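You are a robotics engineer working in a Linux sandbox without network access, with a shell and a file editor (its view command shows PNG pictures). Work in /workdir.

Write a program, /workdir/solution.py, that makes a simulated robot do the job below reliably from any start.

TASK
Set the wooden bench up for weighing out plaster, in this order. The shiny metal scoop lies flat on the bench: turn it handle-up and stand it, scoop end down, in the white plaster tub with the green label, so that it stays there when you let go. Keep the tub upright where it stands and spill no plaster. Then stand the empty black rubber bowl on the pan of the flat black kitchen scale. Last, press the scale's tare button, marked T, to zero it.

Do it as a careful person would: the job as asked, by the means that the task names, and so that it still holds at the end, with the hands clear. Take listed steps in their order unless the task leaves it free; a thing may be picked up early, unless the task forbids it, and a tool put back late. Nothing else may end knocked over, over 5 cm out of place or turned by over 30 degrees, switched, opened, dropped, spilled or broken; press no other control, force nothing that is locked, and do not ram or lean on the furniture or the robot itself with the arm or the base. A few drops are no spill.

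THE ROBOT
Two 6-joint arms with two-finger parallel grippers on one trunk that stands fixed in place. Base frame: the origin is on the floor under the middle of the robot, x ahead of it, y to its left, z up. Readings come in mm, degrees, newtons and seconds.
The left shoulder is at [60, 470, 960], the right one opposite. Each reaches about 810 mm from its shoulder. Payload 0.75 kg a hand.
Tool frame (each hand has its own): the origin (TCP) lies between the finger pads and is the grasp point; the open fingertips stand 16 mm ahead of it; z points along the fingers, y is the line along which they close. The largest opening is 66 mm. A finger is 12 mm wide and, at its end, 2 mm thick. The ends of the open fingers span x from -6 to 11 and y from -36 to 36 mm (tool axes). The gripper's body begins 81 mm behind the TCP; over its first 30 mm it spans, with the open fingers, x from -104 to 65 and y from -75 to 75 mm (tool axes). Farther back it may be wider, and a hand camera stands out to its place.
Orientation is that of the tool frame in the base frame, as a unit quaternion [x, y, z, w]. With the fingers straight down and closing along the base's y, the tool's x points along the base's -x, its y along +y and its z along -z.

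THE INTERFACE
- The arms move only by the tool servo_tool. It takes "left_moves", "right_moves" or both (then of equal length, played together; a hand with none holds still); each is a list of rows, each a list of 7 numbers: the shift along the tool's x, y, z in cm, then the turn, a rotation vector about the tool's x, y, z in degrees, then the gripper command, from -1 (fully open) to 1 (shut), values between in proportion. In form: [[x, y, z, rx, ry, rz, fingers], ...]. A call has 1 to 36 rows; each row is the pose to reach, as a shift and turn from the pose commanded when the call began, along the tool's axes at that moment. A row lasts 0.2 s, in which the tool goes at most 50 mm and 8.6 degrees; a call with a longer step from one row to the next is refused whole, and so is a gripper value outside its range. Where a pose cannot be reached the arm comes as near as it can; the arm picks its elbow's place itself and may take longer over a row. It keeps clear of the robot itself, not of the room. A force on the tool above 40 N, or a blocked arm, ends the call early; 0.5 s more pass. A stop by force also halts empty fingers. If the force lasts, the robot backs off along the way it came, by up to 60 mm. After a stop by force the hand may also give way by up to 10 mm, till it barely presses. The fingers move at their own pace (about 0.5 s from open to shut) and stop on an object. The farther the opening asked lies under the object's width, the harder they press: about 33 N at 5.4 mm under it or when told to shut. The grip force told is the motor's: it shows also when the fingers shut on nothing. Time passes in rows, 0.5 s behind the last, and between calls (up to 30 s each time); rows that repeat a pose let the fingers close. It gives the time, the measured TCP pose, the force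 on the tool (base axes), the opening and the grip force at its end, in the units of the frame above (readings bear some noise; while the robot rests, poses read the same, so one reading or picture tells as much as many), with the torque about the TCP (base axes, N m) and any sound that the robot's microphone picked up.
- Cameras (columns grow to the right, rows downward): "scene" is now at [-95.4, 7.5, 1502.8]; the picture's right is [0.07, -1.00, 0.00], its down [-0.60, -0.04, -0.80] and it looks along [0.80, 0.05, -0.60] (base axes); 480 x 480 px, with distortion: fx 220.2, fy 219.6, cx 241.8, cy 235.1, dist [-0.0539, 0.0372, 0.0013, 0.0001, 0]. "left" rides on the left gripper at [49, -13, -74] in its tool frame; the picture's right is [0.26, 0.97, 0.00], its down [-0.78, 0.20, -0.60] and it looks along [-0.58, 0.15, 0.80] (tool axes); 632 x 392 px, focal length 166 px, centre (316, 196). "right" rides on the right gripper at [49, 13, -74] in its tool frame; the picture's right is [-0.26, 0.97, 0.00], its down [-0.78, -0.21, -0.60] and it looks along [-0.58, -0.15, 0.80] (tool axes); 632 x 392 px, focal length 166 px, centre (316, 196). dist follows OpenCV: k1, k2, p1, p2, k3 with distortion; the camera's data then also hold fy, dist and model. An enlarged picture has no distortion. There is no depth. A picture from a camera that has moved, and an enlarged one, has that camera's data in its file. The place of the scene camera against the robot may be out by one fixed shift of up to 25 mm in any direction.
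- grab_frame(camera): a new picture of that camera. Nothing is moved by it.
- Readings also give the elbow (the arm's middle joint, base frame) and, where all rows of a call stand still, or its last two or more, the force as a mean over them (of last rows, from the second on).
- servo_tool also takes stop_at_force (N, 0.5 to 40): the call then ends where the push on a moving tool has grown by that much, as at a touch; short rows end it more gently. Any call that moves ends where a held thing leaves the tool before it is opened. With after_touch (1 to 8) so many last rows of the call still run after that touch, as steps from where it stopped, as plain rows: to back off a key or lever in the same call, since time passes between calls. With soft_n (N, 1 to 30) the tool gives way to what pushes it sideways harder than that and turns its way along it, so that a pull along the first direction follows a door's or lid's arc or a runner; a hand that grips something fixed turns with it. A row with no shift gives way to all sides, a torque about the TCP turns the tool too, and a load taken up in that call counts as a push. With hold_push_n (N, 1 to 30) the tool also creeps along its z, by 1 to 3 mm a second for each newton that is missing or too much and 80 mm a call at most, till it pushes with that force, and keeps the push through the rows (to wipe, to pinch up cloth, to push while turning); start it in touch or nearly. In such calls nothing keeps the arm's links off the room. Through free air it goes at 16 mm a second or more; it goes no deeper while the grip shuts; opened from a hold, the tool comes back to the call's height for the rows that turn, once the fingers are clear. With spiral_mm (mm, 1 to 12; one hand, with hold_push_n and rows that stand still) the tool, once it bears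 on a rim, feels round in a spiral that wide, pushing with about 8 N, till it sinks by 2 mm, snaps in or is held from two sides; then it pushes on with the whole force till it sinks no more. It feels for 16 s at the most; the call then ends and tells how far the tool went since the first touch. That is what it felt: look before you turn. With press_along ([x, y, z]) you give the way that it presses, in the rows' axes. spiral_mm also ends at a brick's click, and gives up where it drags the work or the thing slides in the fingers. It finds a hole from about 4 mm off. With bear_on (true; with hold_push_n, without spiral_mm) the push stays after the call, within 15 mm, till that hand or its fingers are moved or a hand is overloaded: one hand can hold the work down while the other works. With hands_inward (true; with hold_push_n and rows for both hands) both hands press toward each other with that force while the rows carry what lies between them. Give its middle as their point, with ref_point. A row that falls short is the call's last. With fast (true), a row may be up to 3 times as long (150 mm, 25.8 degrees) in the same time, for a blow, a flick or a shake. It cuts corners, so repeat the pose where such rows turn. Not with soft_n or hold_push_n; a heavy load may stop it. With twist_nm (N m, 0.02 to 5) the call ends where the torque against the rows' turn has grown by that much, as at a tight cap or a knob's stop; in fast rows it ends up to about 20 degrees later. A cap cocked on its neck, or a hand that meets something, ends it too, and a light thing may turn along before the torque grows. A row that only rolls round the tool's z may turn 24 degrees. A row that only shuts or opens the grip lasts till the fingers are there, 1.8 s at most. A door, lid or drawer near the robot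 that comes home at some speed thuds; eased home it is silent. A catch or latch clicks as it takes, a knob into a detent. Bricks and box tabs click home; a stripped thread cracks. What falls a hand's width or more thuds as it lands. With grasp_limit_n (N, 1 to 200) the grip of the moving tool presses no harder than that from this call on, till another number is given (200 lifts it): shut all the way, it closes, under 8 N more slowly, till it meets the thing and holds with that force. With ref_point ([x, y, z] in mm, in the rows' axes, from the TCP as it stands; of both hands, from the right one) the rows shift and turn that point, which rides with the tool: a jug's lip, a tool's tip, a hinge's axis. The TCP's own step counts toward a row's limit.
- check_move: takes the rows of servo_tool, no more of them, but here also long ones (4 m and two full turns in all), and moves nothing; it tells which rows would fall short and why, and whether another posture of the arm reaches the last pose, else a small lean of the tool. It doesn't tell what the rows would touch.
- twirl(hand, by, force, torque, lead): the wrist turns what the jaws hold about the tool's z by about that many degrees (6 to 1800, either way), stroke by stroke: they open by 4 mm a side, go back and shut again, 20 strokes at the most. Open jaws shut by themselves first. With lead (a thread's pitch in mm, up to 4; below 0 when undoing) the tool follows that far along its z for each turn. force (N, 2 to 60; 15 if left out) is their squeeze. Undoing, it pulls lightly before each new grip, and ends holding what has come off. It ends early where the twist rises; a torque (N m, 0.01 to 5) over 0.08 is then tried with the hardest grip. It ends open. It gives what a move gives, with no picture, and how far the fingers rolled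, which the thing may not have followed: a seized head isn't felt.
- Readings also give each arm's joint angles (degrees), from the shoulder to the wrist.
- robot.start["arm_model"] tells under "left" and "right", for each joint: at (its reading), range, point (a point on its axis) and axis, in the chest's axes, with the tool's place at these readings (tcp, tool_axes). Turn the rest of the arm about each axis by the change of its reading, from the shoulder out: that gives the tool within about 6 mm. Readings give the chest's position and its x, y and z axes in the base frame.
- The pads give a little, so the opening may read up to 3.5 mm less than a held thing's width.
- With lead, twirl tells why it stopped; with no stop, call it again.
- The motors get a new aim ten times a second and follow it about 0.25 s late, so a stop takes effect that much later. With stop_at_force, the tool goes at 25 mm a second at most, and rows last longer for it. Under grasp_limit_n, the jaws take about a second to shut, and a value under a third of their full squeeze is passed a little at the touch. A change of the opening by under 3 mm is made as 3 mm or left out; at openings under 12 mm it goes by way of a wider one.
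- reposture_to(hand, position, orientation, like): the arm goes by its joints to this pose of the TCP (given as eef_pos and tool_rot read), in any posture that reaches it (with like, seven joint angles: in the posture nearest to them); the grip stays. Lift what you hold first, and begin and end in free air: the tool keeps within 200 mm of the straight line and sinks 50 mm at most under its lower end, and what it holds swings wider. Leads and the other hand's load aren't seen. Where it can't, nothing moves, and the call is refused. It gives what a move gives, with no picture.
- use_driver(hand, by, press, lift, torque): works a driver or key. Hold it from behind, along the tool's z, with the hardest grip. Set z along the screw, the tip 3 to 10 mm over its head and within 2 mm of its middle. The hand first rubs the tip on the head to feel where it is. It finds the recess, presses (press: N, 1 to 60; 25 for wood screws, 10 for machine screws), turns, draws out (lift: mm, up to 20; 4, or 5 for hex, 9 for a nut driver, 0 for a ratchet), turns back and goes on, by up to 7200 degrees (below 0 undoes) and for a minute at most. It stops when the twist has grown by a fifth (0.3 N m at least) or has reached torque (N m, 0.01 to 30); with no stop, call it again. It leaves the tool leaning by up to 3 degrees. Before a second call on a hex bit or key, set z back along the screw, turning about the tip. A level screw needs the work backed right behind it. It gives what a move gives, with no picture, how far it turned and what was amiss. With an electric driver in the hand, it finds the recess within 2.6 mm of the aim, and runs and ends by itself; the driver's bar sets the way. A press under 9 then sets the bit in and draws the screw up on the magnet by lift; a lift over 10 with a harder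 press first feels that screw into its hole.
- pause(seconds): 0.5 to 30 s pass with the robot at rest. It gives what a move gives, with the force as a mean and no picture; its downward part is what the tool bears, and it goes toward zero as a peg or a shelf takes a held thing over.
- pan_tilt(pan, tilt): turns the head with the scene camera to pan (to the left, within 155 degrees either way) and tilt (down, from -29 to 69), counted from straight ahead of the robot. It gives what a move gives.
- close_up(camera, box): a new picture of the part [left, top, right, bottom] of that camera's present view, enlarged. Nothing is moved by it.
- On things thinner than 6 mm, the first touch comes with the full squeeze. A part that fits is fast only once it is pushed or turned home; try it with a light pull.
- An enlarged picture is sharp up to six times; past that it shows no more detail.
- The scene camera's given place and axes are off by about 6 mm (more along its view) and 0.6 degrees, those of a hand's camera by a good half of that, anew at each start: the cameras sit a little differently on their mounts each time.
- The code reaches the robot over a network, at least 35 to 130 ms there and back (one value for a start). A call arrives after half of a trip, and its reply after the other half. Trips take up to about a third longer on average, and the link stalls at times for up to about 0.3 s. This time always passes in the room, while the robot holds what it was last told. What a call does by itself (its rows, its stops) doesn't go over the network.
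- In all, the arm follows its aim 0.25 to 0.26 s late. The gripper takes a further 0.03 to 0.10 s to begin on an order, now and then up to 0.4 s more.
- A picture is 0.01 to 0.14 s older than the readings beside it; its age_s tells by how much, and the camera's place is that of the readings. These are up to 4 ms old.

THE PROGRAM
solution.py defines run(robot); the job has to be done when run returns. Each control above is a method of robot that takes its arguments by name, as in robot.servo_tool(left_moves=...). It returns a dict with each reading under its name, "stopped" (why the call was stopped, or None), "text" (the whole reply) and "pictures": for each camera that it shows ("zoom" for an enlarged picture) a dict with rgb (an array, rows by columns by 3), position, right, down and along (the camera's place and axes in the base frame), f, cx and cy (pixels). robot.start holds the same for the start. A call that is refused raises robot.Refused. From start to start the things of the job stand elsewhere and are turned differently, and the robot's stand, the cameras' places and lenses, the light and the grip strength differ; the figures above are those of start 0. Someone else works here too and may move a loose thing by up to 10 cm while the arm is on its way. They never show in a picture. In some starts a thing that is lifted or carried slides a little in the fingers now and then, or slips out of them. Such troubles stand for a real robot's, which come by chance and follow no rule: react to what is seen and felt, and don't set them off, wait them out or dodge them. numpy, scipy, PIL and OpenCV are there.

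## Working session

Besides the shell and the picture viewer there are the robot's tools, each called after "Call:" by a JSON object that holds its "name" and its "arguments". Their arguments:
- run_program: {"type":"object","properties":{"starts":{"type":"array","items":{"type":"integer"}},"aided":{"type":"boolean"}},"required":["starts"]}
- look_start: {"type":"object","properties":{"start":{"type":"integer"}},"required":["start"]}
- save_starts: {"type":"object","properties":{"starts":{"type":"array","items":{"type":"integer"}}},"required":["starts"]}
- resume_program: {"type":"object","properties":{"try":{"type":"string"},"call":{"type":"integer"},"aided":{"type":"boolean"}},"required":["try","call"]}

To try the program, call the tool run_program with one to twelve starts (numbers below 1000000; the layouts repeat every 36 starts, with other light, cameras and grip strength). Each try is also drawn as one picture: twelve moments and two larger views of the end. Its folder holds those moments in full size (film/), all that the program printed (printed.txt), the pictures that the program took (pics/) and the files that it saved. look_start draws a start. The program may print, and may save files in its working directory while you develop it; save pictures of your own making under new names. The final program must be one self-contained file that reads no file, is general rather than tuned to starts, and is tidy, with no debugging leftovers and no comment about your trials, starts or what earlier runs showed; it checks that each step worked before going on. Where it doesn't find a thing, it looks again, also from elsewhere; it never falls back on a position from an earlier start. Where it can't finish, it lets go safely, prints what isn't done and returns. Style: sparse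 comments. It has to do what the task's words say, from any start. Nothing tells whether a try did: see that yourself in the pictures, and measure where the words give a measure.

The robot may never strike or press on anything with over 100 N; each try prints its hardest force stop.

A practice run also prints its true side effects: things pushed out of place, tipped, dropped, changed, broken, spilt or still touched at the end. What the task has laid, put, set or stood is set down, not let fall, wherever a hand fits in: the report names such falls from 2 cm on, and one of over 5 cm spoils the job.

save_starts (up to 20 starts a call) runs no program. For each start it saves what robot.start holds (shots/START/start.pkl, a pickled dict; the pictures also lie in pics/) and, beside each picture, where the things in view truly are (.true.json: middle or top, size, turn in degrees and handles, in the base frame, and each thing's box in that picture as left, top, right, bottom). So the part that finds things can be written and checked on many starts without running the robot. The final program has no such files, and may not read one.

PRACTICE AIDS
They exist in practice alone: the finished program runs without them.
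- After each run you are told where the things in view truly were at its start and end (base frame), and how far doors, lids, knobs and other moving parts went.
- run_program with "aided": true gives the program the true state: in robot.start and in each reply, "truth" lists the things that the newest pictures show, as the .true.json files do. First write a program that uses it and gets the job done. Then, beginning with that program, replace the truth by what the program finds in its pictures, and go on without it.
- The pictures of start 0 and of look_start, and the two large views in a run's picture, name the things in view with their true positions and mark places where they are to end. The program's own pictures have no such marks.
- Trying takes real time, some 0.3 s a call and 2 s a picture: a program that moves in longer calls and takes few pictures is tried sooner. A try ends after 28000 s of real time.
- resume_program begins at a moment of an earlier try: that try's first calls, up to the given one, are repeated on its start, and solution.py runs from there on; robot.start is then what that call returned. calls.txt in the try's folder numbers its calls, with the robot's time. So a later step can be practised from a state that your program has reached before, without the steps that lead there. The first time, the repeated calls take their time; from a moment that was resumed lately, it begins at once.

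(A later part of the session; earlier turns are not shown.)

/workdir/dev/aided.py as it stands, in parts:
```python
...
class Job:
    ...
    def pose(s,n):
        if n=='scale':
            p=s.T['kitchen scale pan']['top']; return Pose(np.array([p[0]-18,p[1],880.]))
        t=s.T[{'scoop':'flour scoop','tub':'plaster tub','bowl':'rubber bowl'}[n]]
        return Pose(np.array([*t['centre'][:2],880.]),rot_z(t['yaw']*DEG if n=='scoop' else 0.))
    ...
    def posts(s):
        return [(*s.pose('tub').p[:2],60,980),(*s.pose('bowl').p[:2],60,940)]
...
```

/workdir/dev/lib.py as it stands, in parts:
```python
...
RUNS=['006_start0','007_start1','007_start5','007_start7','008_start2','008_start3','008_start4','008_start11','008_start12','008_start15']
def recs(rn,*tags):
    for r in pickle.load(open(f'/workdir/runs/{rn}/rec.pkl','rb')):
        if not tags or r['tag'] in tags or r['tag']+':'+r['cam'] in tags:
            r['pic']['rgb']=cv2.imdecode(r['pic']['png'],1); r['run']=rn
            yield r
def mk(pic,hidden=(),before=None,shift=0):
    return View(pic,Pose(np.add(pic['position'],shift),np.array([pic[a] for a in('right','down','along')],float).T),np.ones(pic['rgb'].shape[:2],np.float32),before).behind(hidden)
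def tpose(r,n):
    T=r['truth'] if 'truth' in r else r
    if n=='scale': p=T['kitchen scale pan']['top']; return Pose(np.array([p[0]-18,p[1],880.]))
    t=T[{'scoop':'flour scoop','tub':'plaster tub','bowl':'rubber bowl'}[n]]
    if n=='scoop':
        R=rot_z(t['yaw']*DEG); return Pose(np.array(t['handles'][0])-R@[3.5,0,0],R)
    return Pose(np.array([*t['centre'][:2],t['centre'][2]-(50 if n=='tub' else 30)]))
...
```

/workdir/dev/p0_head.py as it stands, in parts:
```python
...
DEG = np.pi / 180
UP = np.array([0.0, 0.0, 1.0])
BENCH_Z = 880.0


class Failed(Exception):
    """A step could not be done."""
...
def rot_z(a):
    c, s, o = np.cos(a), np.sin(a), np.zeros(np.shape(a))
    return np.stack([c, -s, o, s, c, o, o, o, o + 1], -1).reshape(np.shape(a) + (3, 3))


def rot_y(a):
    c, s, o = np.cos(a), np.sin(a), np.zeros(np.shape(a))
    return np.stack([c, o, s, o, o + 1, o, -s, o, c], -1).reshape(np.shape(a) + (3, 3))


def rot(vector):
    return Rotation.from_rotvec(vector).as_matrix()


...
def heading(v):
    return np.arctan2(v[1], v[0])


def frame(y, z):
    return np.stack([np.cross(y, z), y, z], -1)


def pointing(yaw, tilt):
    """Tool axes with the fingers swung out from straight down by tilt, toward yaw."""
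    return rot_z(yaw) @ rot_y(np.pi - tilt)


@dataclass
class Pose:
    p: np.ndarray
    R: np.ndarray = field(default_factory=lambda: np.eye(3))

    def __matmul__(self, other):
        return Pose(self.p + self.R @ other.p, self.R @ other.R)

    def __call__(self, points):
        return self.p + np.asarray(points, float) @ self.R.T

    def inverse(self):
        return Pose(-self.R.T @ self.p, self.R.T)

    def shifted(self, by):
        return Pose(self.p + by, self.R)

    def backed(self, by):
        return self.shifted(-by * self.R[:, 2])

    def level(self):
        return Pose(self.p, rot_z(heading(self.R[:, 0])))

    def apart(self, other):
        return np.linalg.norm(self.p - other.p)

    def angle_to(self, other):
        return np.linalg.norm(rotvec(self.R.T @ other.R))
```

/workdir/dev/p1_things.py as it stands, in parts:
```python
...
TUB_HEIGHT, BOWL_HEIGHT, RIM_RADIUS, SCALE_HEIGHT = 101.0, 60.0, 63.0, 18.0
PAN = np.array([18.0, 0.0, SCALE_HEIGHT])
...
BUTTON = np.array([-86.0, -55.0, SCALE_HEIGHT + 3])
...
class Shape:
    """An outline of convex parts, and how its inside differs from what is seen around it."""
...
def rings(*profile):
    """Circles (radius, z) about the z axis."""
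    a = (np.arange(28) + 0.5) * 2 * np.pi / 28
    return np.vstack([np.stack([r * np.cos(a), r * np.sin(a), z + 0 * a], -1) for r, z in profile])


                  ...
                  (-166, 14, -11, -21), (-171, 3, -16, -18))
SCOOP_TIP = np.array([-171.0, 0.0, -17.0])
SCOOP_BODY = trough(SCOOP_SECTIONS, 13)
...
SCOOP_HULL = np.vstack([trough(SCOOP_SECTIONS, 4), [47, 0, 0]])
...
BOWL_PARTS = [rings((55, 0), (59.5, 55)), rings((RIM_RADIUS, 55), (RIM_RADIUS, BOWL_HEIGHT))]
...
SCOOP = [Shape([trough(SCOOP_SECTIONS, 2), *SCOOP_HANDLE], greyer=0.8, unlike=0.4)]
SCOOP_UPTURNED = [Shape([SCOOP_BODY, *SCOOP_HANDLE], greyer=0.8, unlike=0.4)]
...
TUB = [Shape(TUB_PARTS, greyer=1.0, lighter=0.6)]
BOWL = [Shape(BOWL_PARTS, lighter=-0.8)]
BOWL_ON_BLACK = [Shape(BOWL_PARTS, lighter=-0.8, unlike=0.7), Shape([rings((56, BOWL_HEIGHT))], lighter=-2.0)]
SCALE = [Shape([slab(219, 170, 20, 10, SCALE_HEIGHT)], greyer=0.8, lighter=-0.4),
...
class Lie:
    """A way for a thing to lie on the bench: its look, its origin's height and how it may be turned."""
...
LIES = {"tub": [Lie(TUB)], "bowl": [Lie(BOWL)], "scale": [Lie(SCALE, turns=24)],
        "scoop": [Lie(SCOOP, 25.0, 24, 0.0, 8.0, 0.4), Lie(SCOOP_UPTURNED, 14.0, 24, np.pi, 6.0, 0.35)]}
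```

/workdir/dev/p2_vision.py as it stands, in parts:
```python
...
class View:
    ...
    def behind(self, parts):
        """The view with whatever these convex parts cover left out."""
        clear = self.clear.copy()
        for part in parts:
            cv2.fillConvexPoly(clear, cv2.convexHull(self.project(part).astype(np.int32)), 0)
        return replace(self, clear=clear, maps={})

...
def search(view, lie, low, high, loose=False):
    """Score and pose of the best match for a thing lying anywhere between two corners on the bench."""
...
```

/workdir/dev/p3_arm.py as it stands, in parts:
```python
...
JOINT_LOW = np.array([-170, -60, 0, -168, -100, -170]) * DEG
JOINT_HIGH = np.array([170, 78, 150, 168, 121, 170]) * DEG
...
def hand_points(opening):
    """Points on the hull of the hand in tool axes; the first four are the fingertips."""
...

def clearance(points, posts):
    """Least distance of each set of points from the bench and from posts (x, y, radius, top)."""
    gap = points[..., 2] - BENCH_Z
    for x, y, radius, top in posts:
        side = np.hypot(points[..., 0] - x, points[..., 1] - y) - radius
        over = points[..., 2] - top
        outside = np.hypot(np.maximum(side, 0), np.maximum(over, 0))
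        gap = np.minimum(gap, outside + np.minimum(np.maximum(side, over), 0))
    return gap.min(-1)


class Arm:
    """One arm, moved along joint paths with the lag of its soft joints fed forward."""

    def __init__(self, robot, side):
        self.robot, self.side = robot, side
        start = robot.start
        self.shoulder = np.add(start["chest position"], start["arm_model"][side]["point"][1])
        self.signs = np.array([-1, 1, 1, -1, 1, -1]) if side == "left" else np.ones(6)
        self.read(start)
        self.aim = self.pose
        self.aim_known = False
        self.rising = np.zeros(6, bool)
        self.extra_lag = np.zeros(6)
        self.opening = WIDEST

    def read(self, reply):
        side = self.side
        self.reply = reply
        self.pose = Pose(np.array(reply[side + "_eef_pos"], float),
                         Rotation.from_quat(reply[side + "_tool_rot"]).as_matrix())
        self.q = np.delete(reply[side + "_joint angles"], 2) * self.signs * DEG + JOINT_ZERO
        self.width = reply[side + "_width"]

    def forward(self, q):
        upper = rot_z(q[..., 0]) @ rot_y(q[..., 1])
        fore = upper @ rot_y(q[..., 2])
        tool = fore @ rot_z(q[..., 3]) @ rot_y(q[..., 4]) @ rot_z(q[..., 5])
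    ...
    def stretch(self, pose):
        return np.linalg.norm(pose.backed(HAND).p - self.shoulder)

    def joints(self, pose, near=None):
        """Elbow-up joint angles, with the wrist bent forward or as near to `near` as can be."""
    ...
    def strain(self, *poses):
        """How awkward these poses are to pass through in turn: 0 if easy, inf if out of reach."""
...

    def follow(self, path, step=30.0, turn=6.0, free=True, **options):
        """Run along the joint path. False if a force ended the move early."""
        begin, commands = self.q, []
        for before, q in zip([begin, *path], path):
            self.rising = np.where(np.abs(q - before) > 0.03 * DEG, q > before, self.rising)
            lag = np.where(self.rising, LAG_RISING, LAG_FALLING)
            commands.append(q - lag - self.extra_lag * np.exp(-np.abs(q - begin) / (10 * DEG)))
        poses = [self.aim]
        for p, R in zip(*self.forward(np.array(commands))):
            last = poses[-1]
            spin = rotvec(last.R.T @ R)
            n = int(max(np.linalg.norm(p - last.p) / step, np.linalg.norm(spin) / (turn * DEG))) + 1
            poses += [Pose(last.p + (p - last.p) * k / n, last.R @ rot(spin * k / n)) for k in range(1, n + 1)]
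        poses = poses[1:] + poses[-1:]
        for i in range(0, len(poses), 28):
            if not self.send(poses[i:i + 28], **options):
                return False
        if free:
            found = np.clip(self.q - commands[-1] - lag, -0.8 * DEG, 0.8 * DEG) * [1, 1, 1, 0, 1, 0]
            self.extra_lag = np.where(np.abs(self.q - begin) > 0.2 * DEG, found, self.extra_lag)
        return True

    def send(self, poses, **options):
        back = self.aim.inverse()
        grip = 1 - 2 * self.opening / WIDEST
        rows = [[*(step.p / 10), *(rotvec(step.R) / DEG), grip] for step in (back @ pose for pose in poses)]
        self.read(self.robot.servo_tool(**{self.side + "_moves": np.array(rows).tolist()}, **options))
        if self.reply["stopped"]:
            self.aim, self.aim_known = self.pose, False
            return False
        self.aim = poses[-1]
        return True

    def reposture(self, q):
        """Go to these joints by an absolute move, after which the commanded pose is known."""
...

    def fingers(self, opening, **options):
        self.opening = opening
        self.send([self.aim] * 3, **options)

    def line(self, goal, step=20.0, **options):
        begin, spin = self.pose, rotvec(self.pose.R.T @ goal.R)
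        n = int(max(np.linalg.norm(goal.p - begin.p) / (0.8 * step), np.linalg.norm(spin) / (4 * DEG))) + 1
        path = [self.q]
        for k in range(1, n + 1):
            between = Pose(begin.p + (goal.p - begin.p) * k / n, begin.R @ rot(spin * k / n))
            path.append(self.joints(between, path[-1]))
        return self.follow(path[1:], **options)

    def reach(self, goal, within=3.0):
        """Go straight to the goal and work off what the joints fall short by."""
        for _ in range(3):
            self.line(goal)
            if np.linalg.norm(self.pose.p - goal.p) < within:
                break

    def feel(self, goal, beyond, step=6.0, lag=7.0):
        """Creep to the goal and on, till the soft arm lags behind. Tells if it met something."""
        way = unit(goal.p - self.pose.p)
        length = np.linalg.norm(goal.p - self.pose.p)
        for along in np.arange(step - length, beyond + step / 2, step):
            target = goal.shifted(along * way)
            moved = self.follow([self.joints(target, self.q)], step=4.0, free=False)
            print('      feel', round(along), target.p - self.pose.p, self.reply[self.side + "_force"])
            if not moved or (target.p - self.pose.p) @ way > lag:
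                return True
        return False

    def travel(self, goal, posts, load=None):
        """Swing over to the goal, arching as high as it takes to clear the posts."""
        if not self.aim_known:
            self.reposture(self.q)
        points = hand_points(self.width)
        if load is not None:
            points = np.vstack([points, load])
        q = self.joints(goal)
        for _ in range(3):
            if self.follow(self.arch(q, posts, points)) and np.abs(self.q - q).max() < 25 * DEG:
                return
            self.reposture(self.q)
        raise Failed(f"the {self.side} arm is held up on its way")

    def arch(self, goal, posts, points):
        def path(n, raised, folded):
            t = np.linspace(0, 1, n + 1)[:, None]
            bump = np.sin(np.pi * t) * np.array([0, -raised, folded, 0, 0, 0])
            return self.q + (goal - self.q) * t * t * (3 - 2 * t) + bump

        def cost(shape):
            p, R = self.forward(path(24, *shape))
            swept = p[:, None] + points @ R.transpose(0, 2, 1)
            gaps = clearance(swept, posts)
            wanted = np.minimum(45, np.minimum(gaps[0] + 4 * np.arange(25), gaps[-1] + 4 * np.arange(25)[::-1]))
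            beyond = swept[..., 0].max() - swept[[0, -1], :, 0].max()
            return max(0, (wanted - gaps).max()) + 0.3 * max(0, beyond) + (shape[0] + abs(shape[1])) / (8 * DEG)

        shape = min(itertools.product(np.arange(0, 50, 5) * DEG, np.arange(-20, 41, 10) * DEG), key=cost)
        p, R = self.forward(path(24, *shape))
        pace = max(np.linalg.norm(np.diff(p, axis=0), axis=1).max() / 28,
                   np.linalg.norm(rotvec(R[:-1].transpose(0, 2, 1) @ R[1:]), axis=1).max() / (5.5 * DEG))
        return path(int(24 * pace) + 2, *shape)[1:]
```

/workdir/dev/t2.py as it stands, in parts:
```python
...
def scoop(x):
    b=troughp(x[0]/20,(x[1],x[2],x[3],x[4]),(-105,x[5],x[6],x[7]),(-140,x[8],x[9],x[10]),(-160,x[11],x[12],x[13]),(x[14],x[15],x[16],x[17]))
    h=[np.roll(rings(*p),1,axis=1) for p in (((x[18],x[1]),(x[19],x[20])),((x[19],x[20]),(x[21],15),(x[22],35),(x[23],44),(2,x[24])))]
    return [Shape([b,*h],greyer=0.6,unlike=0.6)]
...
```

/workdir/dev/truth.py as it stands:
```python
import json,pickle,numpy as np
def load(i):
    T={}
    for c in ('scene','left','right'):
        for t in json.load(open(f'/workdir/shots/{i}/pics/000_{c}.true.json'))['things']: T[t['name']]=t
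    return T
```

```bash
cd /workdir/dev && export OMP_NUM_THREADS=1 OPENBLAS_NUM_THREADS=1 && python - <<'E'
s=open('p3_arm.py').read()
s=s.replace('''def clearance(points, posts):''','''def hand_parts(opening):
    """Convex parts round the two fingers and round the rest of the hand, in tool axes."""
    sections = ((19, 8, 3), (-15, 16, 20), (-32, 23, 48), (-60, 23, 48))
    fingers = [np.array([(x, s * (opening / 2 + out), z) for z, half, thick in sections
                         for x in (-half, half) for out in (-1, thick)]) for s in (-1, 1)]
    return fingers + [hand_points(opening)[12:]]


def clearance(points, posts):''')
s=s.replace('''class Arm:
    """One arm''','''@dataclass
class Load:
    """A thing in the hand: its hull, its pose in tool axes, where it came from and the opening that frees it."""
    hull: np.ndarray
    held: Pose
    source: Pose
    opening: float


class Arm:
    """One arm''')
s=s.replace('''        self.read(start)
        self.aim = self.pose
''','''        self.load = None
        self.read(start)
        self.aim = self.pose
''')
s=s.replace('''        self.width = reply[side + "_width"]
''','''        self.width = reply[side + "_width"]
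        if self.load and self.width < 1:
            self.load = None
            raise Failed(f"the {side} hand has lost its hold")
''')
s=s.replace('''            commands.append(q - lag - self.extra_lag * np.exp(-np.abs(q - begin) / (10 * DEG)))
''','''            command = q - lag - self.extra_lag * np.exp(-np.abs(q - begin) / (10 * DEG))
            commands.append(np.clip(command, JOINT_LOW, JOINT_HIGH))
''')
s=s.replace('''        if free:
            found''','''        if free:
            self.aim_known &= self.pose.apart(self.aim) < 30 and self.pose.angle_to(self.aim) < 8 * DEG
            found''')
s=s.replace('''        self.read(self.robot.servo_tool(**{self.side + "_moves": np.array(rows).tolist()}, **options))
        if self.reply["stopped"]:
            self.aim, self.aim_known = self.pose, False
            return False
        self.aim = poses[-1]
        return True
''','''        reply = self.robot.servo_tool(**{self.side + "_moves": np.array(rows).tolist()})
        self.aim = poses[-1]
        if reply["stopped"]:
            self.aim, self.aim_known = tool_pose(reply, self.side), False
        self.read(reply)
        return not reply["stopped"]
''')
s=s.replace('''        self.pose = Pose(np.array(reply[side + "_eef_pos"], float),
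                         Rotation.from_quat(reply[side + "_tool_rot"]).as_matrix())
''','''        self.pose = tool_pose(reply, side)
''')
s=s.replace('''@dataclass
class Load:''','''def tool_pose(reply, side):
    return Pose(np.array(reply[side + "_eef_pos"], float), Rotation.from_quat(reply[side + "_tool_rot"]).as_matrix())


@dataclass
class Load:''')
s=s.replace('free=True, **options):','free=True):').replace('poses[i:i + 28], **options','poses[i:i + 28]').replace('def send(self, poses, **options)','def send(self, poses)')
s=s.replace('''    def fingers(self, opening, **options):
        self.opening = opening
        self.send([self.aim] * 3, **options)
''','''    def fingers(self, opening):
        self.opening = opening
        self.send([self.aim] * 3)

    def release(self, opening):
        self.load = None
        self.fingers(opening)
''')
s=s.replace('def line(self, goal, step=20.0, **options):','def line(self, goal, step=20.0):').replace('self.follow(path[1:], **options)','self.follow(path[1:])')
s=s.replace('''            self.line(goal)
            if np.linalg.norm(self.pose.p - goal.p) < within:
                break
''','''            if not self.line(goal):
                raise Failed(f"the {self.side} hand has met something")
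            if self.pose.apart(goal) < within:
                break
''')
a=s.index('    def feel('); b=s.index('    def arch(')
s=s[:a]+'''    def feel(self, goal, beyond, step=6.0, lag=7.0):
        """Creep down to the goal and on, till something clicks or the soft arm lags behind. Tells if it did."""
        for height in np.arange(self.pose.p[2] - goal.p[2] - step, -beyond - step / 2, -step):
            target = goal.shifted(height * UP)
            moved = self.follow([self.joints(target, self.q)], step=4.0, free=False)
            if not moved or self.pose.p[2] - target.p[2] > lag or self.heard("click"):
                return True
        return False

    def heard(self, sound):
        return any(line.startswith("heard") and sound in line for line in self.reply["text"].splitlines())

    def travel(self, goal, posts):
        """Swing over to the goal, arching as high as it takes to clear the posts."""
        points = hand_points(max(self.width, self.opening))
        if self.load:
            points = np.vstack([points, self.load.held(self.load.hull)])
        q = self.joints(goal)
        for _ in range(2):
            if not self.aim_known:
                self.reposture(self.q)
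            if self.follow(self.arch(q, posts, points)) and self.aim_known:
                return
        raise Failed(f"the {self.side} arm is held up on its way")

'''+s[b:]
open('p3_arm.py','w').write(s)

s=open('p1_things.py').read()
s=s.replace('''BOWL = [Shape(BOWL_PARTS, lighter=-0.8)]
BOWL_ON_BLACK = [Shape(BOWL_PARTS, lighter=-0.8, unlike=0.7), Shape([rings((56, BOWL_HEIGHT))], lighter=-2.0)]''','''BOWL = [Shape(BOWL_PARTS, lighter=-0.8)]
BOWL_ON_BLACK = [Shape(BOWL_PARTS, lighter=-0.8, unlike=0.7), Shape([rings((56, BOWL_HEIGHT))], lighter=-2.0)]''')
open('p1_things.py','w').write(s)
E
cat > p4_plan.py <<'E'
# ---------------------------------------------------------------- planning

HANDLE_GRIP = np.array([-6.0, 0.0, 0.0])
SCOOP_UPRIGHT = rot_y(-96 * DEG)
OVER_TUB, IN_TUB = TUB_HEIGHT + 28, 4.0
BOWL_OPENING = 48.0


def cheapest(options):
    """The first-ranked of tuples that begin with a cost."""
    return min(options, key=lambda option: option[0], default=(np.inf, None))


def crowding(poses, points, posts, wanted=25.0):
    """A cost for coming nearer than wanted to the bench or the posts, or for reaching past the work area."""
    placed = np.vstack([pose(points) for pose in poses])
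    gap = clearance(placed, posts)
    if gap < 4:
        return np.inf
    return max(0, (wanted - gap) / 7) ** 2 + max(0, (placed[:, 0].max() - WORK_HIGH[0]) / 15) ** 2


def standing_pose(tub, held, bearing, height):
    """The tool, pointing along the bearing, that holds the scoop upright with its tip this high in the tub."""
    grip = held.inverse()
    turn = rot_z(bearing - heading((SCOOP_UPRIGHT @ grip.R)[:, 2]))
    R = turn @ SCOOP_UPRIGHT
    return Pose(tub.p + turn @ [19, 0, height] - R @ SCOOP_TIP, R) @ grip


def plan_standing(arm, tub, held, posts):
    """Cost and bearing of the best way to stand the scoop in the tub."""
    best = (np.inf, 0.0)
    for swing in np.arange(-50, 31, 5) * DEG:
        bearing = heading(tub.p - arm.shoulder) + np.sign(arm.shoulder[1]) * swing
        over, down = (standing_pose(tub, held, bearing, height) for height in (OVER_TUB, IN_TUB))
        cost = arm.strain(over, down) + abs(swing + 25 * DEG) / (20 * DEG)
        if cost < best[0]:
            best = min(best, (cost + crowding([down], hand_points(50), posts), bearing))
    return best


def plan_watch(arm, tub):
    """A pose from which the hand's camera sees the tub from the side, across the scene camera's view."""
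    options = []
    for bearing, distance in itertools.product(np.arange(30, 101, 5) * DEG, range(220, 471, 25)):
        yaw = -np.sign(arm.shoulder[1]) * bearing
        tool = Pose(tub.p + rot_z(yaw) @ [-distance, 0, 230], pointing(yaw, 65 * DEG))
        cost = arm.strain(tool) + ((bearing - 75 * DEG) / (15 * DEG)) ** 2 + ((distance - 250) / 80) ** 2
        options.append((cost, tool))
    return cheapest(options)[1]


@dataclass
class HandleGrip:
    """A grip on the lying scoop's handle, pitched toward the scoop end and leaning about the handle."""
    pitch: float
    lean: float = 0.0

    @property
    def opening(self):
        return float(np.interp(abs(self.lean), [0, 35 * DEG], [50, 36]))

    def on(self, scoop):
        R = scoop.level().R @ rot([self.lean, 0, 0]) @ pointing(0.0, -self.pitch)
        height = OPEN_SIDE_UP if scoop.R[2, 2] > 0 else OPEN_SIDE_DOWN
        room = height - 3 + (hand_points(self.opening)[:4] @ R[2]).min()
        return Pose(scoop(HANDLE_GRIP), R).backed(max(room / R[2, 2], -6))

    def hover(self, scoop):
        return self.on(scoop).backed(50)

    def looks(self, scoop):
        return [self.on(scoop).backed(back).shifted(-ahead * scoop.R[:, 0])
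                for back in (90, 70, 110) for ahead in (70, 40, 0)]

    def cost(self, arm, scoop, posts):
        poses = [self.on(scoop), self.hover(scoop)]
        cost = arm.strain(*poses) + (self.lean / (14 * DEG)) ** 2
        return cost + crowding(poses, hand_points(self.opening)[8:], posts) if cost < np.inf else cost


@dataclass
class WallGrip:
    """A grip on the bowl's wall, swung along the wall and leaning out from it."""
    azimuth: float
    swing: float
    lean: float
    flip: float
    opening = BOWL_OPENING

    def on(self, bowl):
        out = rot_z(self.azimuth)[:, 0]
        down = -np.cos(self.lean) * UP - np.sin(self.lean) * out
        across = np.cos(self.lean) * out - np.sin(self.lean) * UP
        return Pose(bowl(56 * out + (BOWL_HEIGHT - 14) * UP), frame(self.flip * across, rot(across * self.swing) @ down))

    def hover(self, bowl):
        return self.on(bowl).backed(25).shifted(30 * UP)

    def looks(self, bowl):
        return [self.hover(bowl).backed(back).shifted(up * UP) for back in (45, 25, 65) for up in (10, 0)]

    def cost(self, arm, bowl, posts):
        poses = [self.on(bowl), self.hover(bowl)]
        cost = arm.strain(*poses) + (self.swing / (25 * DEG)) ** 2 + ((self.lean - 6 * DEG) / (8 * DEG)) ** 2
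        if cost == np.inf:
            return cost
        cost += (arm.joints(poses[0])[5] / (150 * DEG)) ** 2
        return cost + crowding(poses, hand_points(self.opening)[4:], posts, 30)


def plan_scoop(arm, scoop, tub, posts):
    """Cost and grip of the best way to take the scoop so that it can go straight into the tub."""
    best = (np.inf, None)
    for pitch in np.arange(0, 36, 5) * DEG:
        standing = plan_standing(arm, tub, HandleGrip(pitch).on(scoop).inverse() @ scoop, posts)[0]
        standing += abs(pitch - 20 * DEG) / (20 * DEG)
        if standing < best[0]:
            grips = [HandleGrip(pitch, lean) for lean in np.arange(-25, 26, 5) * DEG]
            best = cheapest([best] + [(standing + grip.cost(arm, scoop, posts), grip) for grip in grips])
    return best


def plan_any_grip(arm, scoop, posts):
    grips = [HandleGrip(pitch * DEG, lean * DEG) for pitch in range(-45, 41, 5) for lean in range(-40, 41, 5)]
    return cheapest((grip.cost(arm, scoop, posts) + (grip.pitch / (25 * DEG)) ** 2, grip) for grip in grips)


def free_places(arm, posts, hull, turn):
    """Costs and poses for putting the arm's load down on the bench, turned by steps from how it lay."""
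    source, grip = arm.load.source, arm.load.held.inverse()
    for x, y, yaw in itertools.product(range(500, 651, 25), range(-300, 301, 50), np.arange(-np.pi, np.pi, turn)):
        place = Pose(np.array([x, source.p[1] + y, source.p[2]]), rot_z(yaw) @ source.R)
        points, tool = place(hull), place @ grip
        if (points[:, :2] > WORK_LOW + 35).all() and (points[:, :2] < WORK_HIGH - 35).all():
            cost = arm.strain(tool, tool.backed(50)) + abs(yaw) / (90 * DEG) + place.apart(source) / 150
            if cost < 8:
                cost += crowding([tool], hand_points(50)[8:], posts, 35)
                yield cost + crowding([place], hull + [0, 0, 0], posts, 50, bench=False), place


def plan_laying(arm, tub, posts):
    """A place to lay the held scoop down in, from which it can go straight into the tub."""
    options = [(cost + HandleGrip(15 * DEG).cost(arm, place, posts), place)
               for cost, place in free_places(arm, posts, SCOOP_HULL, 20 * DEG)]
    for cost, place in sorted(options, key=lambda option: option[0])[:6]:
        if cost + plan_scoop(arm, place, tub, posts)[0] < np.inf:
            return place
    raise Failed("there is no place to lay the scoop down for a better grip")


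def plan_setting(arm, spot, held, posts):
    """Cost and tool pose of the best way to stand the held bowl on the spot."""
    best = (np.inf, None)
    for yaw in np.arange(0, 360, 15) * DEG:
        tool = Pose(spot, rot_z(yaw)) @ held.inverse()
        poses = [tool, tool.shifted(35 * UP), tool.backed(25).shifted(35 * UP)]
        cost = arm.strain(*poses) + (arm.joints(tool)[5] / (150 * DEG)) ** 2
        if cost < best[0]:
            best = cheapest([best, (cost + crowding(poses, hand_points(BOWL_OPENING)[4:], posts, 30), tool)])
    return best


def plan_bowl(arm, bowl, spot, posts):
    """Cost and grip of the best way to take the bowl to the spot."""
    grips = itertools.starmap(WallGrip, itertools.product(
        np.arange(0, 360, 10) * DEG, np.arange(-50, 51, 10) * DEG, np.array([6, 12, 18]) * DEG, (1, -1)))
    options = [(grip.cost(arm, bowl, posts), grip) for grip in grips if arm.stretch(grip.on(bowl)) < 598]
    best = (np.inf, None)
    for cost, grip in sorted(options, key=lambda option: option[0])[:30]:
        if cost < best[0]:
            held = grip.on(bowl).inverse() @ bowl
            best = cheapest([best, (cost + plan_setting(arm, spot, held, posts)[0], grip)])
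    return best


def plan_press(arm, button, posts):
    """Cost and tool pose with the shut fingertips on the button."""
    options = []
    for tilt, roll in itertools.product(np.arange(0, 41, 5) * DEG, np.arange(-60, 61, 30) * DEG):
        tool = Pose(button, pointing(heading(button - arm.shoulder), tilt) @ rot_z(roll)).backed(16)
        cost = arm.strain(tool, tool.shifted(100 * UP)) + (tilt / (10 * DEG)) ** 2 + abs(roll)
        options.append((cost + crowding([tool], hand_points(0)[4:], posts), tool))
    return cheapest(options)


E
python - <<'E'
s=open('/workdir/dev/p4_plan.py').read()
s=s.replace("yield cost + crowding([place], hull + [0, 0, 0], posts, 50, bench=False), place","yield cost + crowding([place.shifted(45 * UP)], hull, posts, 45), place")
open('/workdir/dev/p4_plan.py','w').write(s)
s=open('/workdir/dev/p0_head.py').read()
s=s.replace("BENCH_Z = 880.0\n","BENCH_Z = 880.0\n# The part of the bench top that the arms can work on.\nWORK_LOW, WORK_HIGH = np.array([440.0, -540.0]), np.array([790.0, 540.0])\n")
open('/workdir/dev/p0_head.py','w').write(s)
s=open('/workdir/dev/p1_things.py').read()
s=s.replace("SCOOP_TIP = ","OPEN_SIDE_UP, OPEN_SIDE_DOWN = 25.0, 14.0  # the handle's height over the bench\nSCOOP_TIP = ")
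s=s.replace("Lie(SCOOP, 25.0,","Lie(SCOOP, OPEN_SIDE_UP,").replace(" Lie(SCOOP_UPTURNED, 14.0,","\n                  Lie(SCOOP_UPTURNED, OPEN_SIDE_DOWN,")
open('/workdir/dev/p1_things.py','w').write(s)
E
cat > t_plan.py <<'E'
exec(open('/workdir/dev/lib.py').read())
from truth import load
class Rb: pass
np.set_printoptions(precision=0,suppress=True)
for i in range(int(sys.argv[1]),36,2):
    r=Rb(); r.start=pickle.load(open(f'../shots/{i}/start.pkl','rb'))
    L=Arm(r,'left'); R=Arm(r,'right'); T=load(i)
    sc,tub,bowl,scale=[tpose(T,n) for n in ('scoop','tub','bowl','scale')]
    pt=(*tub.p[:2],63,981); pb=(*bowl.p[:2],63,940); ps=(*scale.p[:2],120,900); P=[pt,pb,ps]
    t0=time.time()
    c,g=plan_scoop(L,sc,tub,P); o=f'{i} scoop {c:.1f} '
    far=lambda g,sc:f'a{g.pitch/DEG:.0f} b{g.lean/DEG:.0f} far{g.on(sc)(hand_points(50))[:,0].max():.0f} dep{(g.on(sc).inverse()(sc(HANDLE_GRIP)))[2]:.0f}'
    if c>9:
        c,g=plan_any_grip(L,sc,P); o+=f' ANY {c:.1f} '+far(g,sc)
        L.load=Load(SCOOP_HULL,g.on(sc).inverse()@sc,sc,50)
        sc=plan_laying(L,tub,P)
        c,g=plan_scoop(L,sc,tub,P); o+=f' lay {sc.p[:2]} {heading(sc.R[:,0])/DEG:.0f} -> {c:.1f} '
    o+=far(g,sc)
    c,b=plan_standing(L,tub,g.on(sc).inverse()@sc,P); o+=f' stand {c:.1f} {b/DEG:.0f}'
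    w=plan_watch(R,tub); o+=f' watch {heading(w.R[:,2])/DEG:.0f} {np.linalg.norm((w.p-tub.p)[:2]):.0f} {R.strain(w):.1f} {R.joints(w)[3:]/DEG}'
    t1=time.time()
    P=[(*tub.p[:2],80,1110)]
    c,g=plan_bowl(R,bowl,scale(PAN),P); w=g.on(bowl)
    o+=f' | bowl {c:.1f} sw{g.swing/DEG:.0f} l{g.lean/DEG:.0f} far{w(hand_points(50))[:,0].max():.0f} press {plan_press(R,scale(BUTTON),[(*scale(PAN)[:2],63,958)])[0]:.1f} t {t1-t0:.1f} {time.time()-t1:.1f}'
    print(o,flush=True)
E
(python t_plan.py 0 > /tmp/a.txt 2>&1 & python t_plan.py 1 > /tmp/b.txt 2>&1; wait; cat /tmp/a.txt /tmp/b.txt | sort -n)
```

```text
0 scoop 2.6 a10 b10 far653 dep-1 stand 0.9 -50 watch 70 245 0.0 [ 57.  56. -67.] | bowl 0.7 sw20 l6 far656 press 0.0 t 0.0 0.4
1 scoop 0.0 a20 b0 far535 dep-5 stand 0.0 -59 watch 75 245 0.0 [ 62.  57. -77.] | bowl 1.5 sw30 l6 far662 press 0.0 t 0.1 0.3
2 scoop 1.9 a15 b-10 far714 dep-1 stand 0.7 -48 watch 70 270 0.0 [ 57.  55. -68.] | bowl 2.2 sw30 l12 far665 press 0.0 t 0.0 0.2
3 scoop 0.0 a20 b0 far607 dep-5 stand 0.0 -66 watch 75 245 0.0 [ 67.  55. -87.] | bowl 1.3 sw20 l12 far664 press 0.0 t 0.1 0.3
4 scoop 0.0 a20 b0 far552 dep-5 stand 0.0 -52 watch 75 270 0.0 [ 58.  56. -69.] | bowl 1.5 sw-30 l6 far535 press 0.0 t 0.1 0.3
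5 scoop inf  ANY 7.6 a-20 b35 far757 dep6 lay [550. 315.] -103 -> 0.0 a20 b0 far627 dep-5 stand 0.0 -62 watch 75 245 0.0 [ 65.  58. -82.] | bowl 2.1 sw30 l12 far685 press 0.0 t 0.4 0.2
6 scoop 4.6 a10 b25 far571 dep3 stand 0.0 -57 watch 75 245 0.0 [ 61.  59. -74.] | bowl 1.5 sw-30 l6 far598 press 0.0 t 0.1 0.3
7 scoop 1.6 a30 b15 far573 dep1 stand 0.0 -57 watch 75 245 0.0 [ 62.  43. -74.] | bowl 4.2 sw40 l12 far643 press 0.0 t 0.1 0.2
8 scoop 0.1 a20 b5 far632 dep-3 stand 0.0 -60 watch 75 245 0.0 [ 64.  50. -79.] | bowl 2.1 sw30 l6 far647 press 0.0 t 0.1 0.2
9 scoop 1.3 a20 b-15 far716 dep1 stand 0.0 -62 watch 75 245 0.0 [ 66.  51. -82.] | bowl 2.7 sw40 l6 far694 press 0.0 t 0.1 0.2
10 scoop 1.8 a10 b10 far671 dep-1 stand 0.1 -59 watch 75 245 0.0 [ 63.  40. -75.] | bowl 3.5 sw-40 l12 far633 press 0.0 t 0.1 0.2
11 scoop 4.7 a10 b-15 far705 dep0 stand 1.7 -48 watch 75 270 0.0 [ 62.  67. -76.] | bowl 6.1 sw50 l12 far728 press 0.0 t 0.0 0.1
12 scoop inf  ANY 1.8 a-25 b-10 far728 dep1 lay [575. 339.] 79 -> 0.3 a15 b0 far660 dep-5 stand 0.0 -58 watch 75 245 0.0 [ 61.  61. -75.] | bowl 0.7 sw20 l6 far664 press 0.0 t 0.3 0.4
13 scoop 1.8 a15 b0 far556 dep-5 stand 1.6 -45 watch 70 245 0.0 [ 56.  56. -66.] | bowl 2.2 sw30 l12 far581 press 0.0 t 0.0 0.2
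14 scoop 0.0 a20 b0 far600 dep-5 stand 0.0 -65 watch 75 245 0.0 [ 67.  50. -84.] | bowl 1.4 sw20 l12 far648 press 0.0 t 0.1 0.3
15 scoop inf  ANY 2.8 a-40 b-5 far767 dep-1 lay [575. 355.] 71 -> 0.3 a15 b0 far666 dep-5 stand 0.0 -50 watch 70 295 0.0 [ 56.  53. -66.] | bowl 5.7 sw-50 l12 far615 press 0.0 t 0.3 0.1
16 scoop 0.1 a20 b0 far658 dep-5 stand 0.1 -60 watch 75 245 0.0 [ 63.  60. -79.] | bowl 2.6 sw40 l6 far705 press 0.5 t 0.1 0.2
17 scoop 3.4 a10 b20 far647 dep2 stand 0.0 -57 watch 75 245 0.0 [ 62.  50. -76.] | bowl 0.7 sw20 l6 far604 press 0.0 t 0.1 0.4
18 scoop 11.5  ANY 0.7 a-10 b10 far671 dep-0 lay [550. 310.] -98 -> 0.0 a20 b0 far627 dep-5 stand 0.0 -59 watch 75 245 0.0 [ 62.  59. -77.] | bowl 1.3 sw20 l12 far656 press 0.0 t 0.4 0.3
19 scoop inf  ANY 1.6 a-30 b-5 far760 dep-1 lay [525. 434.] 85 -> 0.0 a20 b0 far606 dep-5 stand 0.0 -48 watch 75 270 0.0 [ 53.  50. -62.] | bowl 8.5 sw-50 l12 far620 press 0.2 t 0.3 0.1
20 scoop 0.8 a15 b0 far624 dep-5 stand 0.5 -44 watch 65 270 0.2 [ 49.  46. -56.] | bowl 4.2 sw50 l6 far642 press 0.2 t 0.0 0.2
21 scoop 0.0 a20 b0 far624 dep-5 stand 0.0 -58 watch 75 245 0.0 [ 62.  58. -76.] | bowl 4.2 sw-50 l6 far667 press 0.0 t 0.1 0.2
22 scoop 1.4 a15 b15 far649 dep1 stand 0.0 -64 watch 75 245 0.0 [ 67.  51. -84.] | bowl 0.8 sw20 l6 far633 press 0.0 t 0.1 0.3
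23 scoop 0.8 a30 b-5 far624 dep-3 stand 0.0 -60 watch 75 245 0.0 [ 64.  46. -78.] | bowl 1.5 sw30 l6 far623 press 0.0 t 0.1 0.3
24 scoop 0.6 a15 b5 far597 dep-3 stand 0.0 -67 watch 75 245 0.0 [ 67.  64. -88.] | bowl 0.3 sw-10 l6 far627 press 0.0 t 0.1 0.4
25 scoop 0.0 a20 b0 far590 dep-5 stand 0.0 -59 watch 75 245 0.0 [ 62.  59. -77.] | bowl 0.6 sw10 l6 far628 press 0.0 t 0.1 0.4
26 scoop 2.7 a15 b-20 far723 dep2 stand 0.0 -52 watch 75 270 0.0 [ 58.  57. -69.] | bowl 2.3 sw-30 l12 far564 press 0.2 t 0.1 0.2
27 scoop 4.3 a15 b25 far563 dep3 stand 0.0 -64 watch 75 245 0.0 [ 66.  53. -84.] | bowl 1.5 sw30 l6 far653 press 0.0 t 0.1 0.3
28 scoop 8.3 a5 b-25 far743 dep2 stand 1.0 -55 watch 70 245 0.0 [ 57.  56. -68.] | bowl 3.3 sw40 l12 far562 press 0.0 t 0.0 0.2
29 scoop 0.1 a20 b-5 far668 dep-3 stand 0.0 -59 watch 75 245 0.0 [ 63.  55. -79.] | bowl 1.5 sw-30 l6 far615 press 0.0 t 0.1 0.3
30 scoop 0.3 a15 b0 far621 dep-5 stand 0.0 -65 watch 75 245 0.0 [ 67.  52. -85.] | bowl 2.3 sw30 l12 far681 press 0.0 t 0.1 0.2
31 scoop 8.9 a10 b25 far713 dep3 stand 2.1 -40 watch 65 295 0.0 [ 54.  49. -63.] | bowl 4.3 sw-50 l6 far643 press 0.0 t 0.0 0.2
32 scoop 11.4  ANY 5.2 a-5 b-30 far756 dep4 lay [575. 429.] 81 -> 0.0 a20 b0 far660 dep-5 stand 0.0 -58 watch 75 245 0.0 [ 63.  47. -76.] | bowl 5.5 sw-50 l12 far651 press 0.0 t 0.4 0.1
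33 scoop 0.3 a20 b0 far696 dep-5 stand 0.3 -55 watch 75 245 0.0 [ 63.  61. -79.] | bowl 3.0 sw-40 l6 far669 press 0.0 t 0.1 0.2
34 scoop 12.3  ANY 0.8 a-20 b5 far708 dep-1 lay [550. 329.] -81 -> 0.1 a20 b5 far628 dep-3 stand 0.0 -61 watch 75 245 0.0 [ 64.  56. -81.] | bowl 1.5 sw30 l6 far673 press 0.0 t 0.4 0.3
35 scoop 11.5  ANY 1.6 a-5 b-15 far707 dep1 lay [575. 418.] 64 -> 0.1 a20 b-5 far666 dep-3 stand 0.0 -59 watch 75 245 0.0 [ 63.  49. -78.] | bowl 1.3 sw20 l12 far619 press 0.0 t 0.4 0.3
```

```bash
cd /workdir/dev && export OMP_NUM_THREADS=1 OPENBLAS_NUM_THREADS=1 && sed -i 's/for pitch in range(-45, 41, 5)/for pitch in range(-35, 41, 5)/' p4_plan.py && (python t_plan.py 0 > /tmp/a.txt 2>&1 & python t_plan.py 1 > /tmp/b.txt 2>&1; wait; cat /tmp/a.txt /tmp/b.txt | sort -n | grep ANY | cut -c1-120)
cat > t11.py <<'E'
exec(open('/workdir/dev/lib.py').read())
for rn in RUNS[int(sys.argv[1])::2]:
  for r in recs(rn,'survey_z','end_z'):
    v=mk(r['pic']); line=rn+' '+r['tag']
    s,p=search(v,LIES['tub'][0],WORK_LOW,WORK_HIGH); t=tpose(r,'tub'); line+=f" | tub {s:.2f} {(p.p-t.p)[:2].round()}"
    v=v.behind([p(x) for x in TUB_PARTS])
    for look in (BOWL,BOWL_ON_BLACK):
        s,p=search(v,Lie(look),WORK_LOW,WORK_HIGH); t=tpose(r,'bowl'); line+=f" | bowl {s:.2f} {(p.p-t.p)[:2].round()}"
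        s2,p2=search(v.behind([p(x*1.1) for x in BOWL_PARTS]),Lie(look),WORK_LOW,WORK_HIGH); line+=f" next {s2:.2f}"
    s,p=search(v,LIES['scale'][0],WORK_LOW,WORK_HIGH); t=tpose(r,'scale'); line+=f" | scale {s:.2f} {(p.p-t.p)[:2].round()}"
    print(line,flush=True)
E
(python t11.py 0 > /tmp/a.txt 2>&1 & python t11.py 1 > /tmp/b.txt 2>&1; wait; cat /tmp/a.txt /tmp/b.txt)
```

```text
5 scoop inf  ANY 7.6 a-20 b35 far757 dep6 lay [550. 315.] -103 -> 0.0 a20 b0 far627 dep-5 stand 0.0 -62 watch 75 245 0.0
12 scoop inf  ANY 1.8 a-25 b-10 far728 dep1 lay [575. 339.] 79 -> 0.3 a15 b0 far660 dep-5 stand 0.0 -58 watch 75 245 0.0
15 scoop inf  ANY 3.0 a-35 b-10 far774 dep2 lay [575. 355.] 71 -> 0.3 a15 b0 far666 dep-5 stand 0.0 -50 watch 70 295 0.0
18 scoop 11.5  ANY 0.7 a-10 b10 far671 dep-0 lay [550. 310.] -98 -> 0.0 a20 b0 far627 dep-5 stand 0.0 -59 watch 75 245 0
19 scoop inf  ANY 1.6 a-30 b-5 far760 dep-1 lay [525. 434.] 85 -> 0.0 a20 b0 far606 dep-5 stand 0.0 -48 watch 75 270 0.0
32 scoop 11.4  ANY 5.2 a-5 b-30 far756 dep4 lay [575. 429.] 81 -> 0.0 a20 b0 far660 dep-5 stand 0.0 -58 watch 75 245 0.0
34 scoop 12.3  ANY 0.8 a-20 b5 far708 dep-1 lay [550. 329.] -81 -> 0.1 a20 b5 far628 dep-3 stand 0.0 -61 watch 75 245 0.
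35 scoop 11.5  ANY 1.6 a-5 b-15 far707 dep1 lay [575. 418.] 64 -> 0.1 a20 b-5 far666 dep-3 stand 0.0 -59 watch 75 245 0.
006_start0 survey_z | tub 0.79 [-3.  2.] | bowl 0.72 [-6.  1.] next 0.31 | bowl 0.85 [-4.  1.] next 0.38 | scale 0.74 [-8. -0.]
006_start0 end_z | tub 0.73 [-4.  2.] | bowl 0.41 [-19.  -2.] next 0.44 | bowl 0.64 [ 16. -11.] next 0.43 | scale 0.66 [-8. -0.]
007_start5 survey_z | tub 0.75 [19. 28.] | bowl 0.78 [21. 26.] next 0.24 | bowl 0.85 [23. 26.] next 0.40 | scale 0.69 [20. 25.]
007_start5 end_z | tub 0.68 [19. 28.] | bowl 0.42 [52. 16.] next 0.38 | bowl 0.62 [48. 14.] next 0.42 | scale 0.65 [20. 24.]
008_start2 survey_z | tub 0.74 [ 8. 18.] | bowl 0.77 [10. 18.] next 0.16 | bowl 0.91 [11. 18.] next 0.35 | scale 0.55 [12. 19.]
008_start2 end_z | tub 0.69 [ 8. 18.] | bowl 0.40 [-34.  22.] next 0.57 | bowl 0.75 [36. 11.] next 0.48 | scale 0.63 [13. 19.]
008_start4 survey_z | tub 0.59 [ 10. -13.] | bowl 0.78 [  7. -17.] next 0.20 | bowl 0.84 [  8. -17.] next 0.38 | scale 0.64 [  6. -20.]
008_start4 end_z | tub 0.52 [ 10. -13.] | bowl 0.38 [-15. -23.] next 0.52 | bowl 0.66 [ 35. -25.] next 0.41 | scale 0.63 [  6. -20.]
008_start12 survey_z | tub 0.63 [-25. -13.] | bowl 0.60 [-25. -10.] next 0.29 | bowl 0.89 [-24. -10.] next 0.42 | scale 0.65 [-25.  -6.]
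008_start12 end_z | tub 0.67 [-24. -13.] | bowl 0.66 [-27. -11.] next 0.29 | bowl 0.91 [-25. -11.] next 0.43 | scale 0.66 [-25.  -5.]
007_start1 survey_z | tub 0.73 [ 20. -13.] | bowl 0.78 [ 22. -15.] next 0.30 | bowl 0.90 [ 24. -15.] next 0.41 | scale 0.72 [ 22. -17.]
007_start1 end_z | tub 0.65 [ 19. -13.] | bowl 0.36 [ -7. -12.] next 0.51 | bowl 0.68 [ 49. -24.] next 0.45 | scale 0.66 [ 22. -17.]
007_start7 survey_z | tub 0.72 [ -7. -19.] | bowl 0.73 [ -8. -19.] next 0.16 | bowl 0.92 [ -7. -18.] next 0.33 | scale 0.68 [ -8. -16.]
007_start7 end_z | tub 0.65 [ -7. -19.] | bowl 0.74 [ -8. -19.] next 0.17 | bowl 0.92 [ -7. -18.] next 0.33 | scale 0.69 [ -8. -16.]
008_start3 survey_z | tub 0.80 [ 2. 16.] | bowl 0.77 [ 3. 13.] next 0.31 | bowl 0.84 [ 5. 13.] next 0.38 | scale 0.71 [-0. 11.]
008_start3 end_z | tub 0.72 [ 2. 16.] | bowl 0.38 [-22.  10.] next 0.51 | bowl 0.63 [30.  3.] next 0.42 | scale 0.65 [-0. 10.]
008_start11 survey_z | tub 0.56 [ 6. -7.] | bowl 0.82 [ 10. -11.] next 0.33 | bowl 0.80 [ 12. -12.] next 0.40 | scale 0.73 [  5. -16.]
008_start11 end_z | tub 0.54 [ 5. -7.] | bowl 0.47 [ 39. -25.] next 0.32 | bowl 0.57 [ 40. -22.] next 0.40 | scale 0.66 [  4. -16.]
008_start15 survey_z | tub 0.58 [27. -5.] | bowl 0.74 [ 22. -10.] next 0.20 | bowl 0.86 [ 24. -10.] next 0.36 | scale 0.63 [ 14. -12.]
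008_start15 end_z | tub 0.52 [26. -5.] | bowl 0.34 [  2. -16.] next 0.45 | bowl 0.68 [ 45. -17.] next 0.42 | scale 0.65 [ 14. -12.]
```

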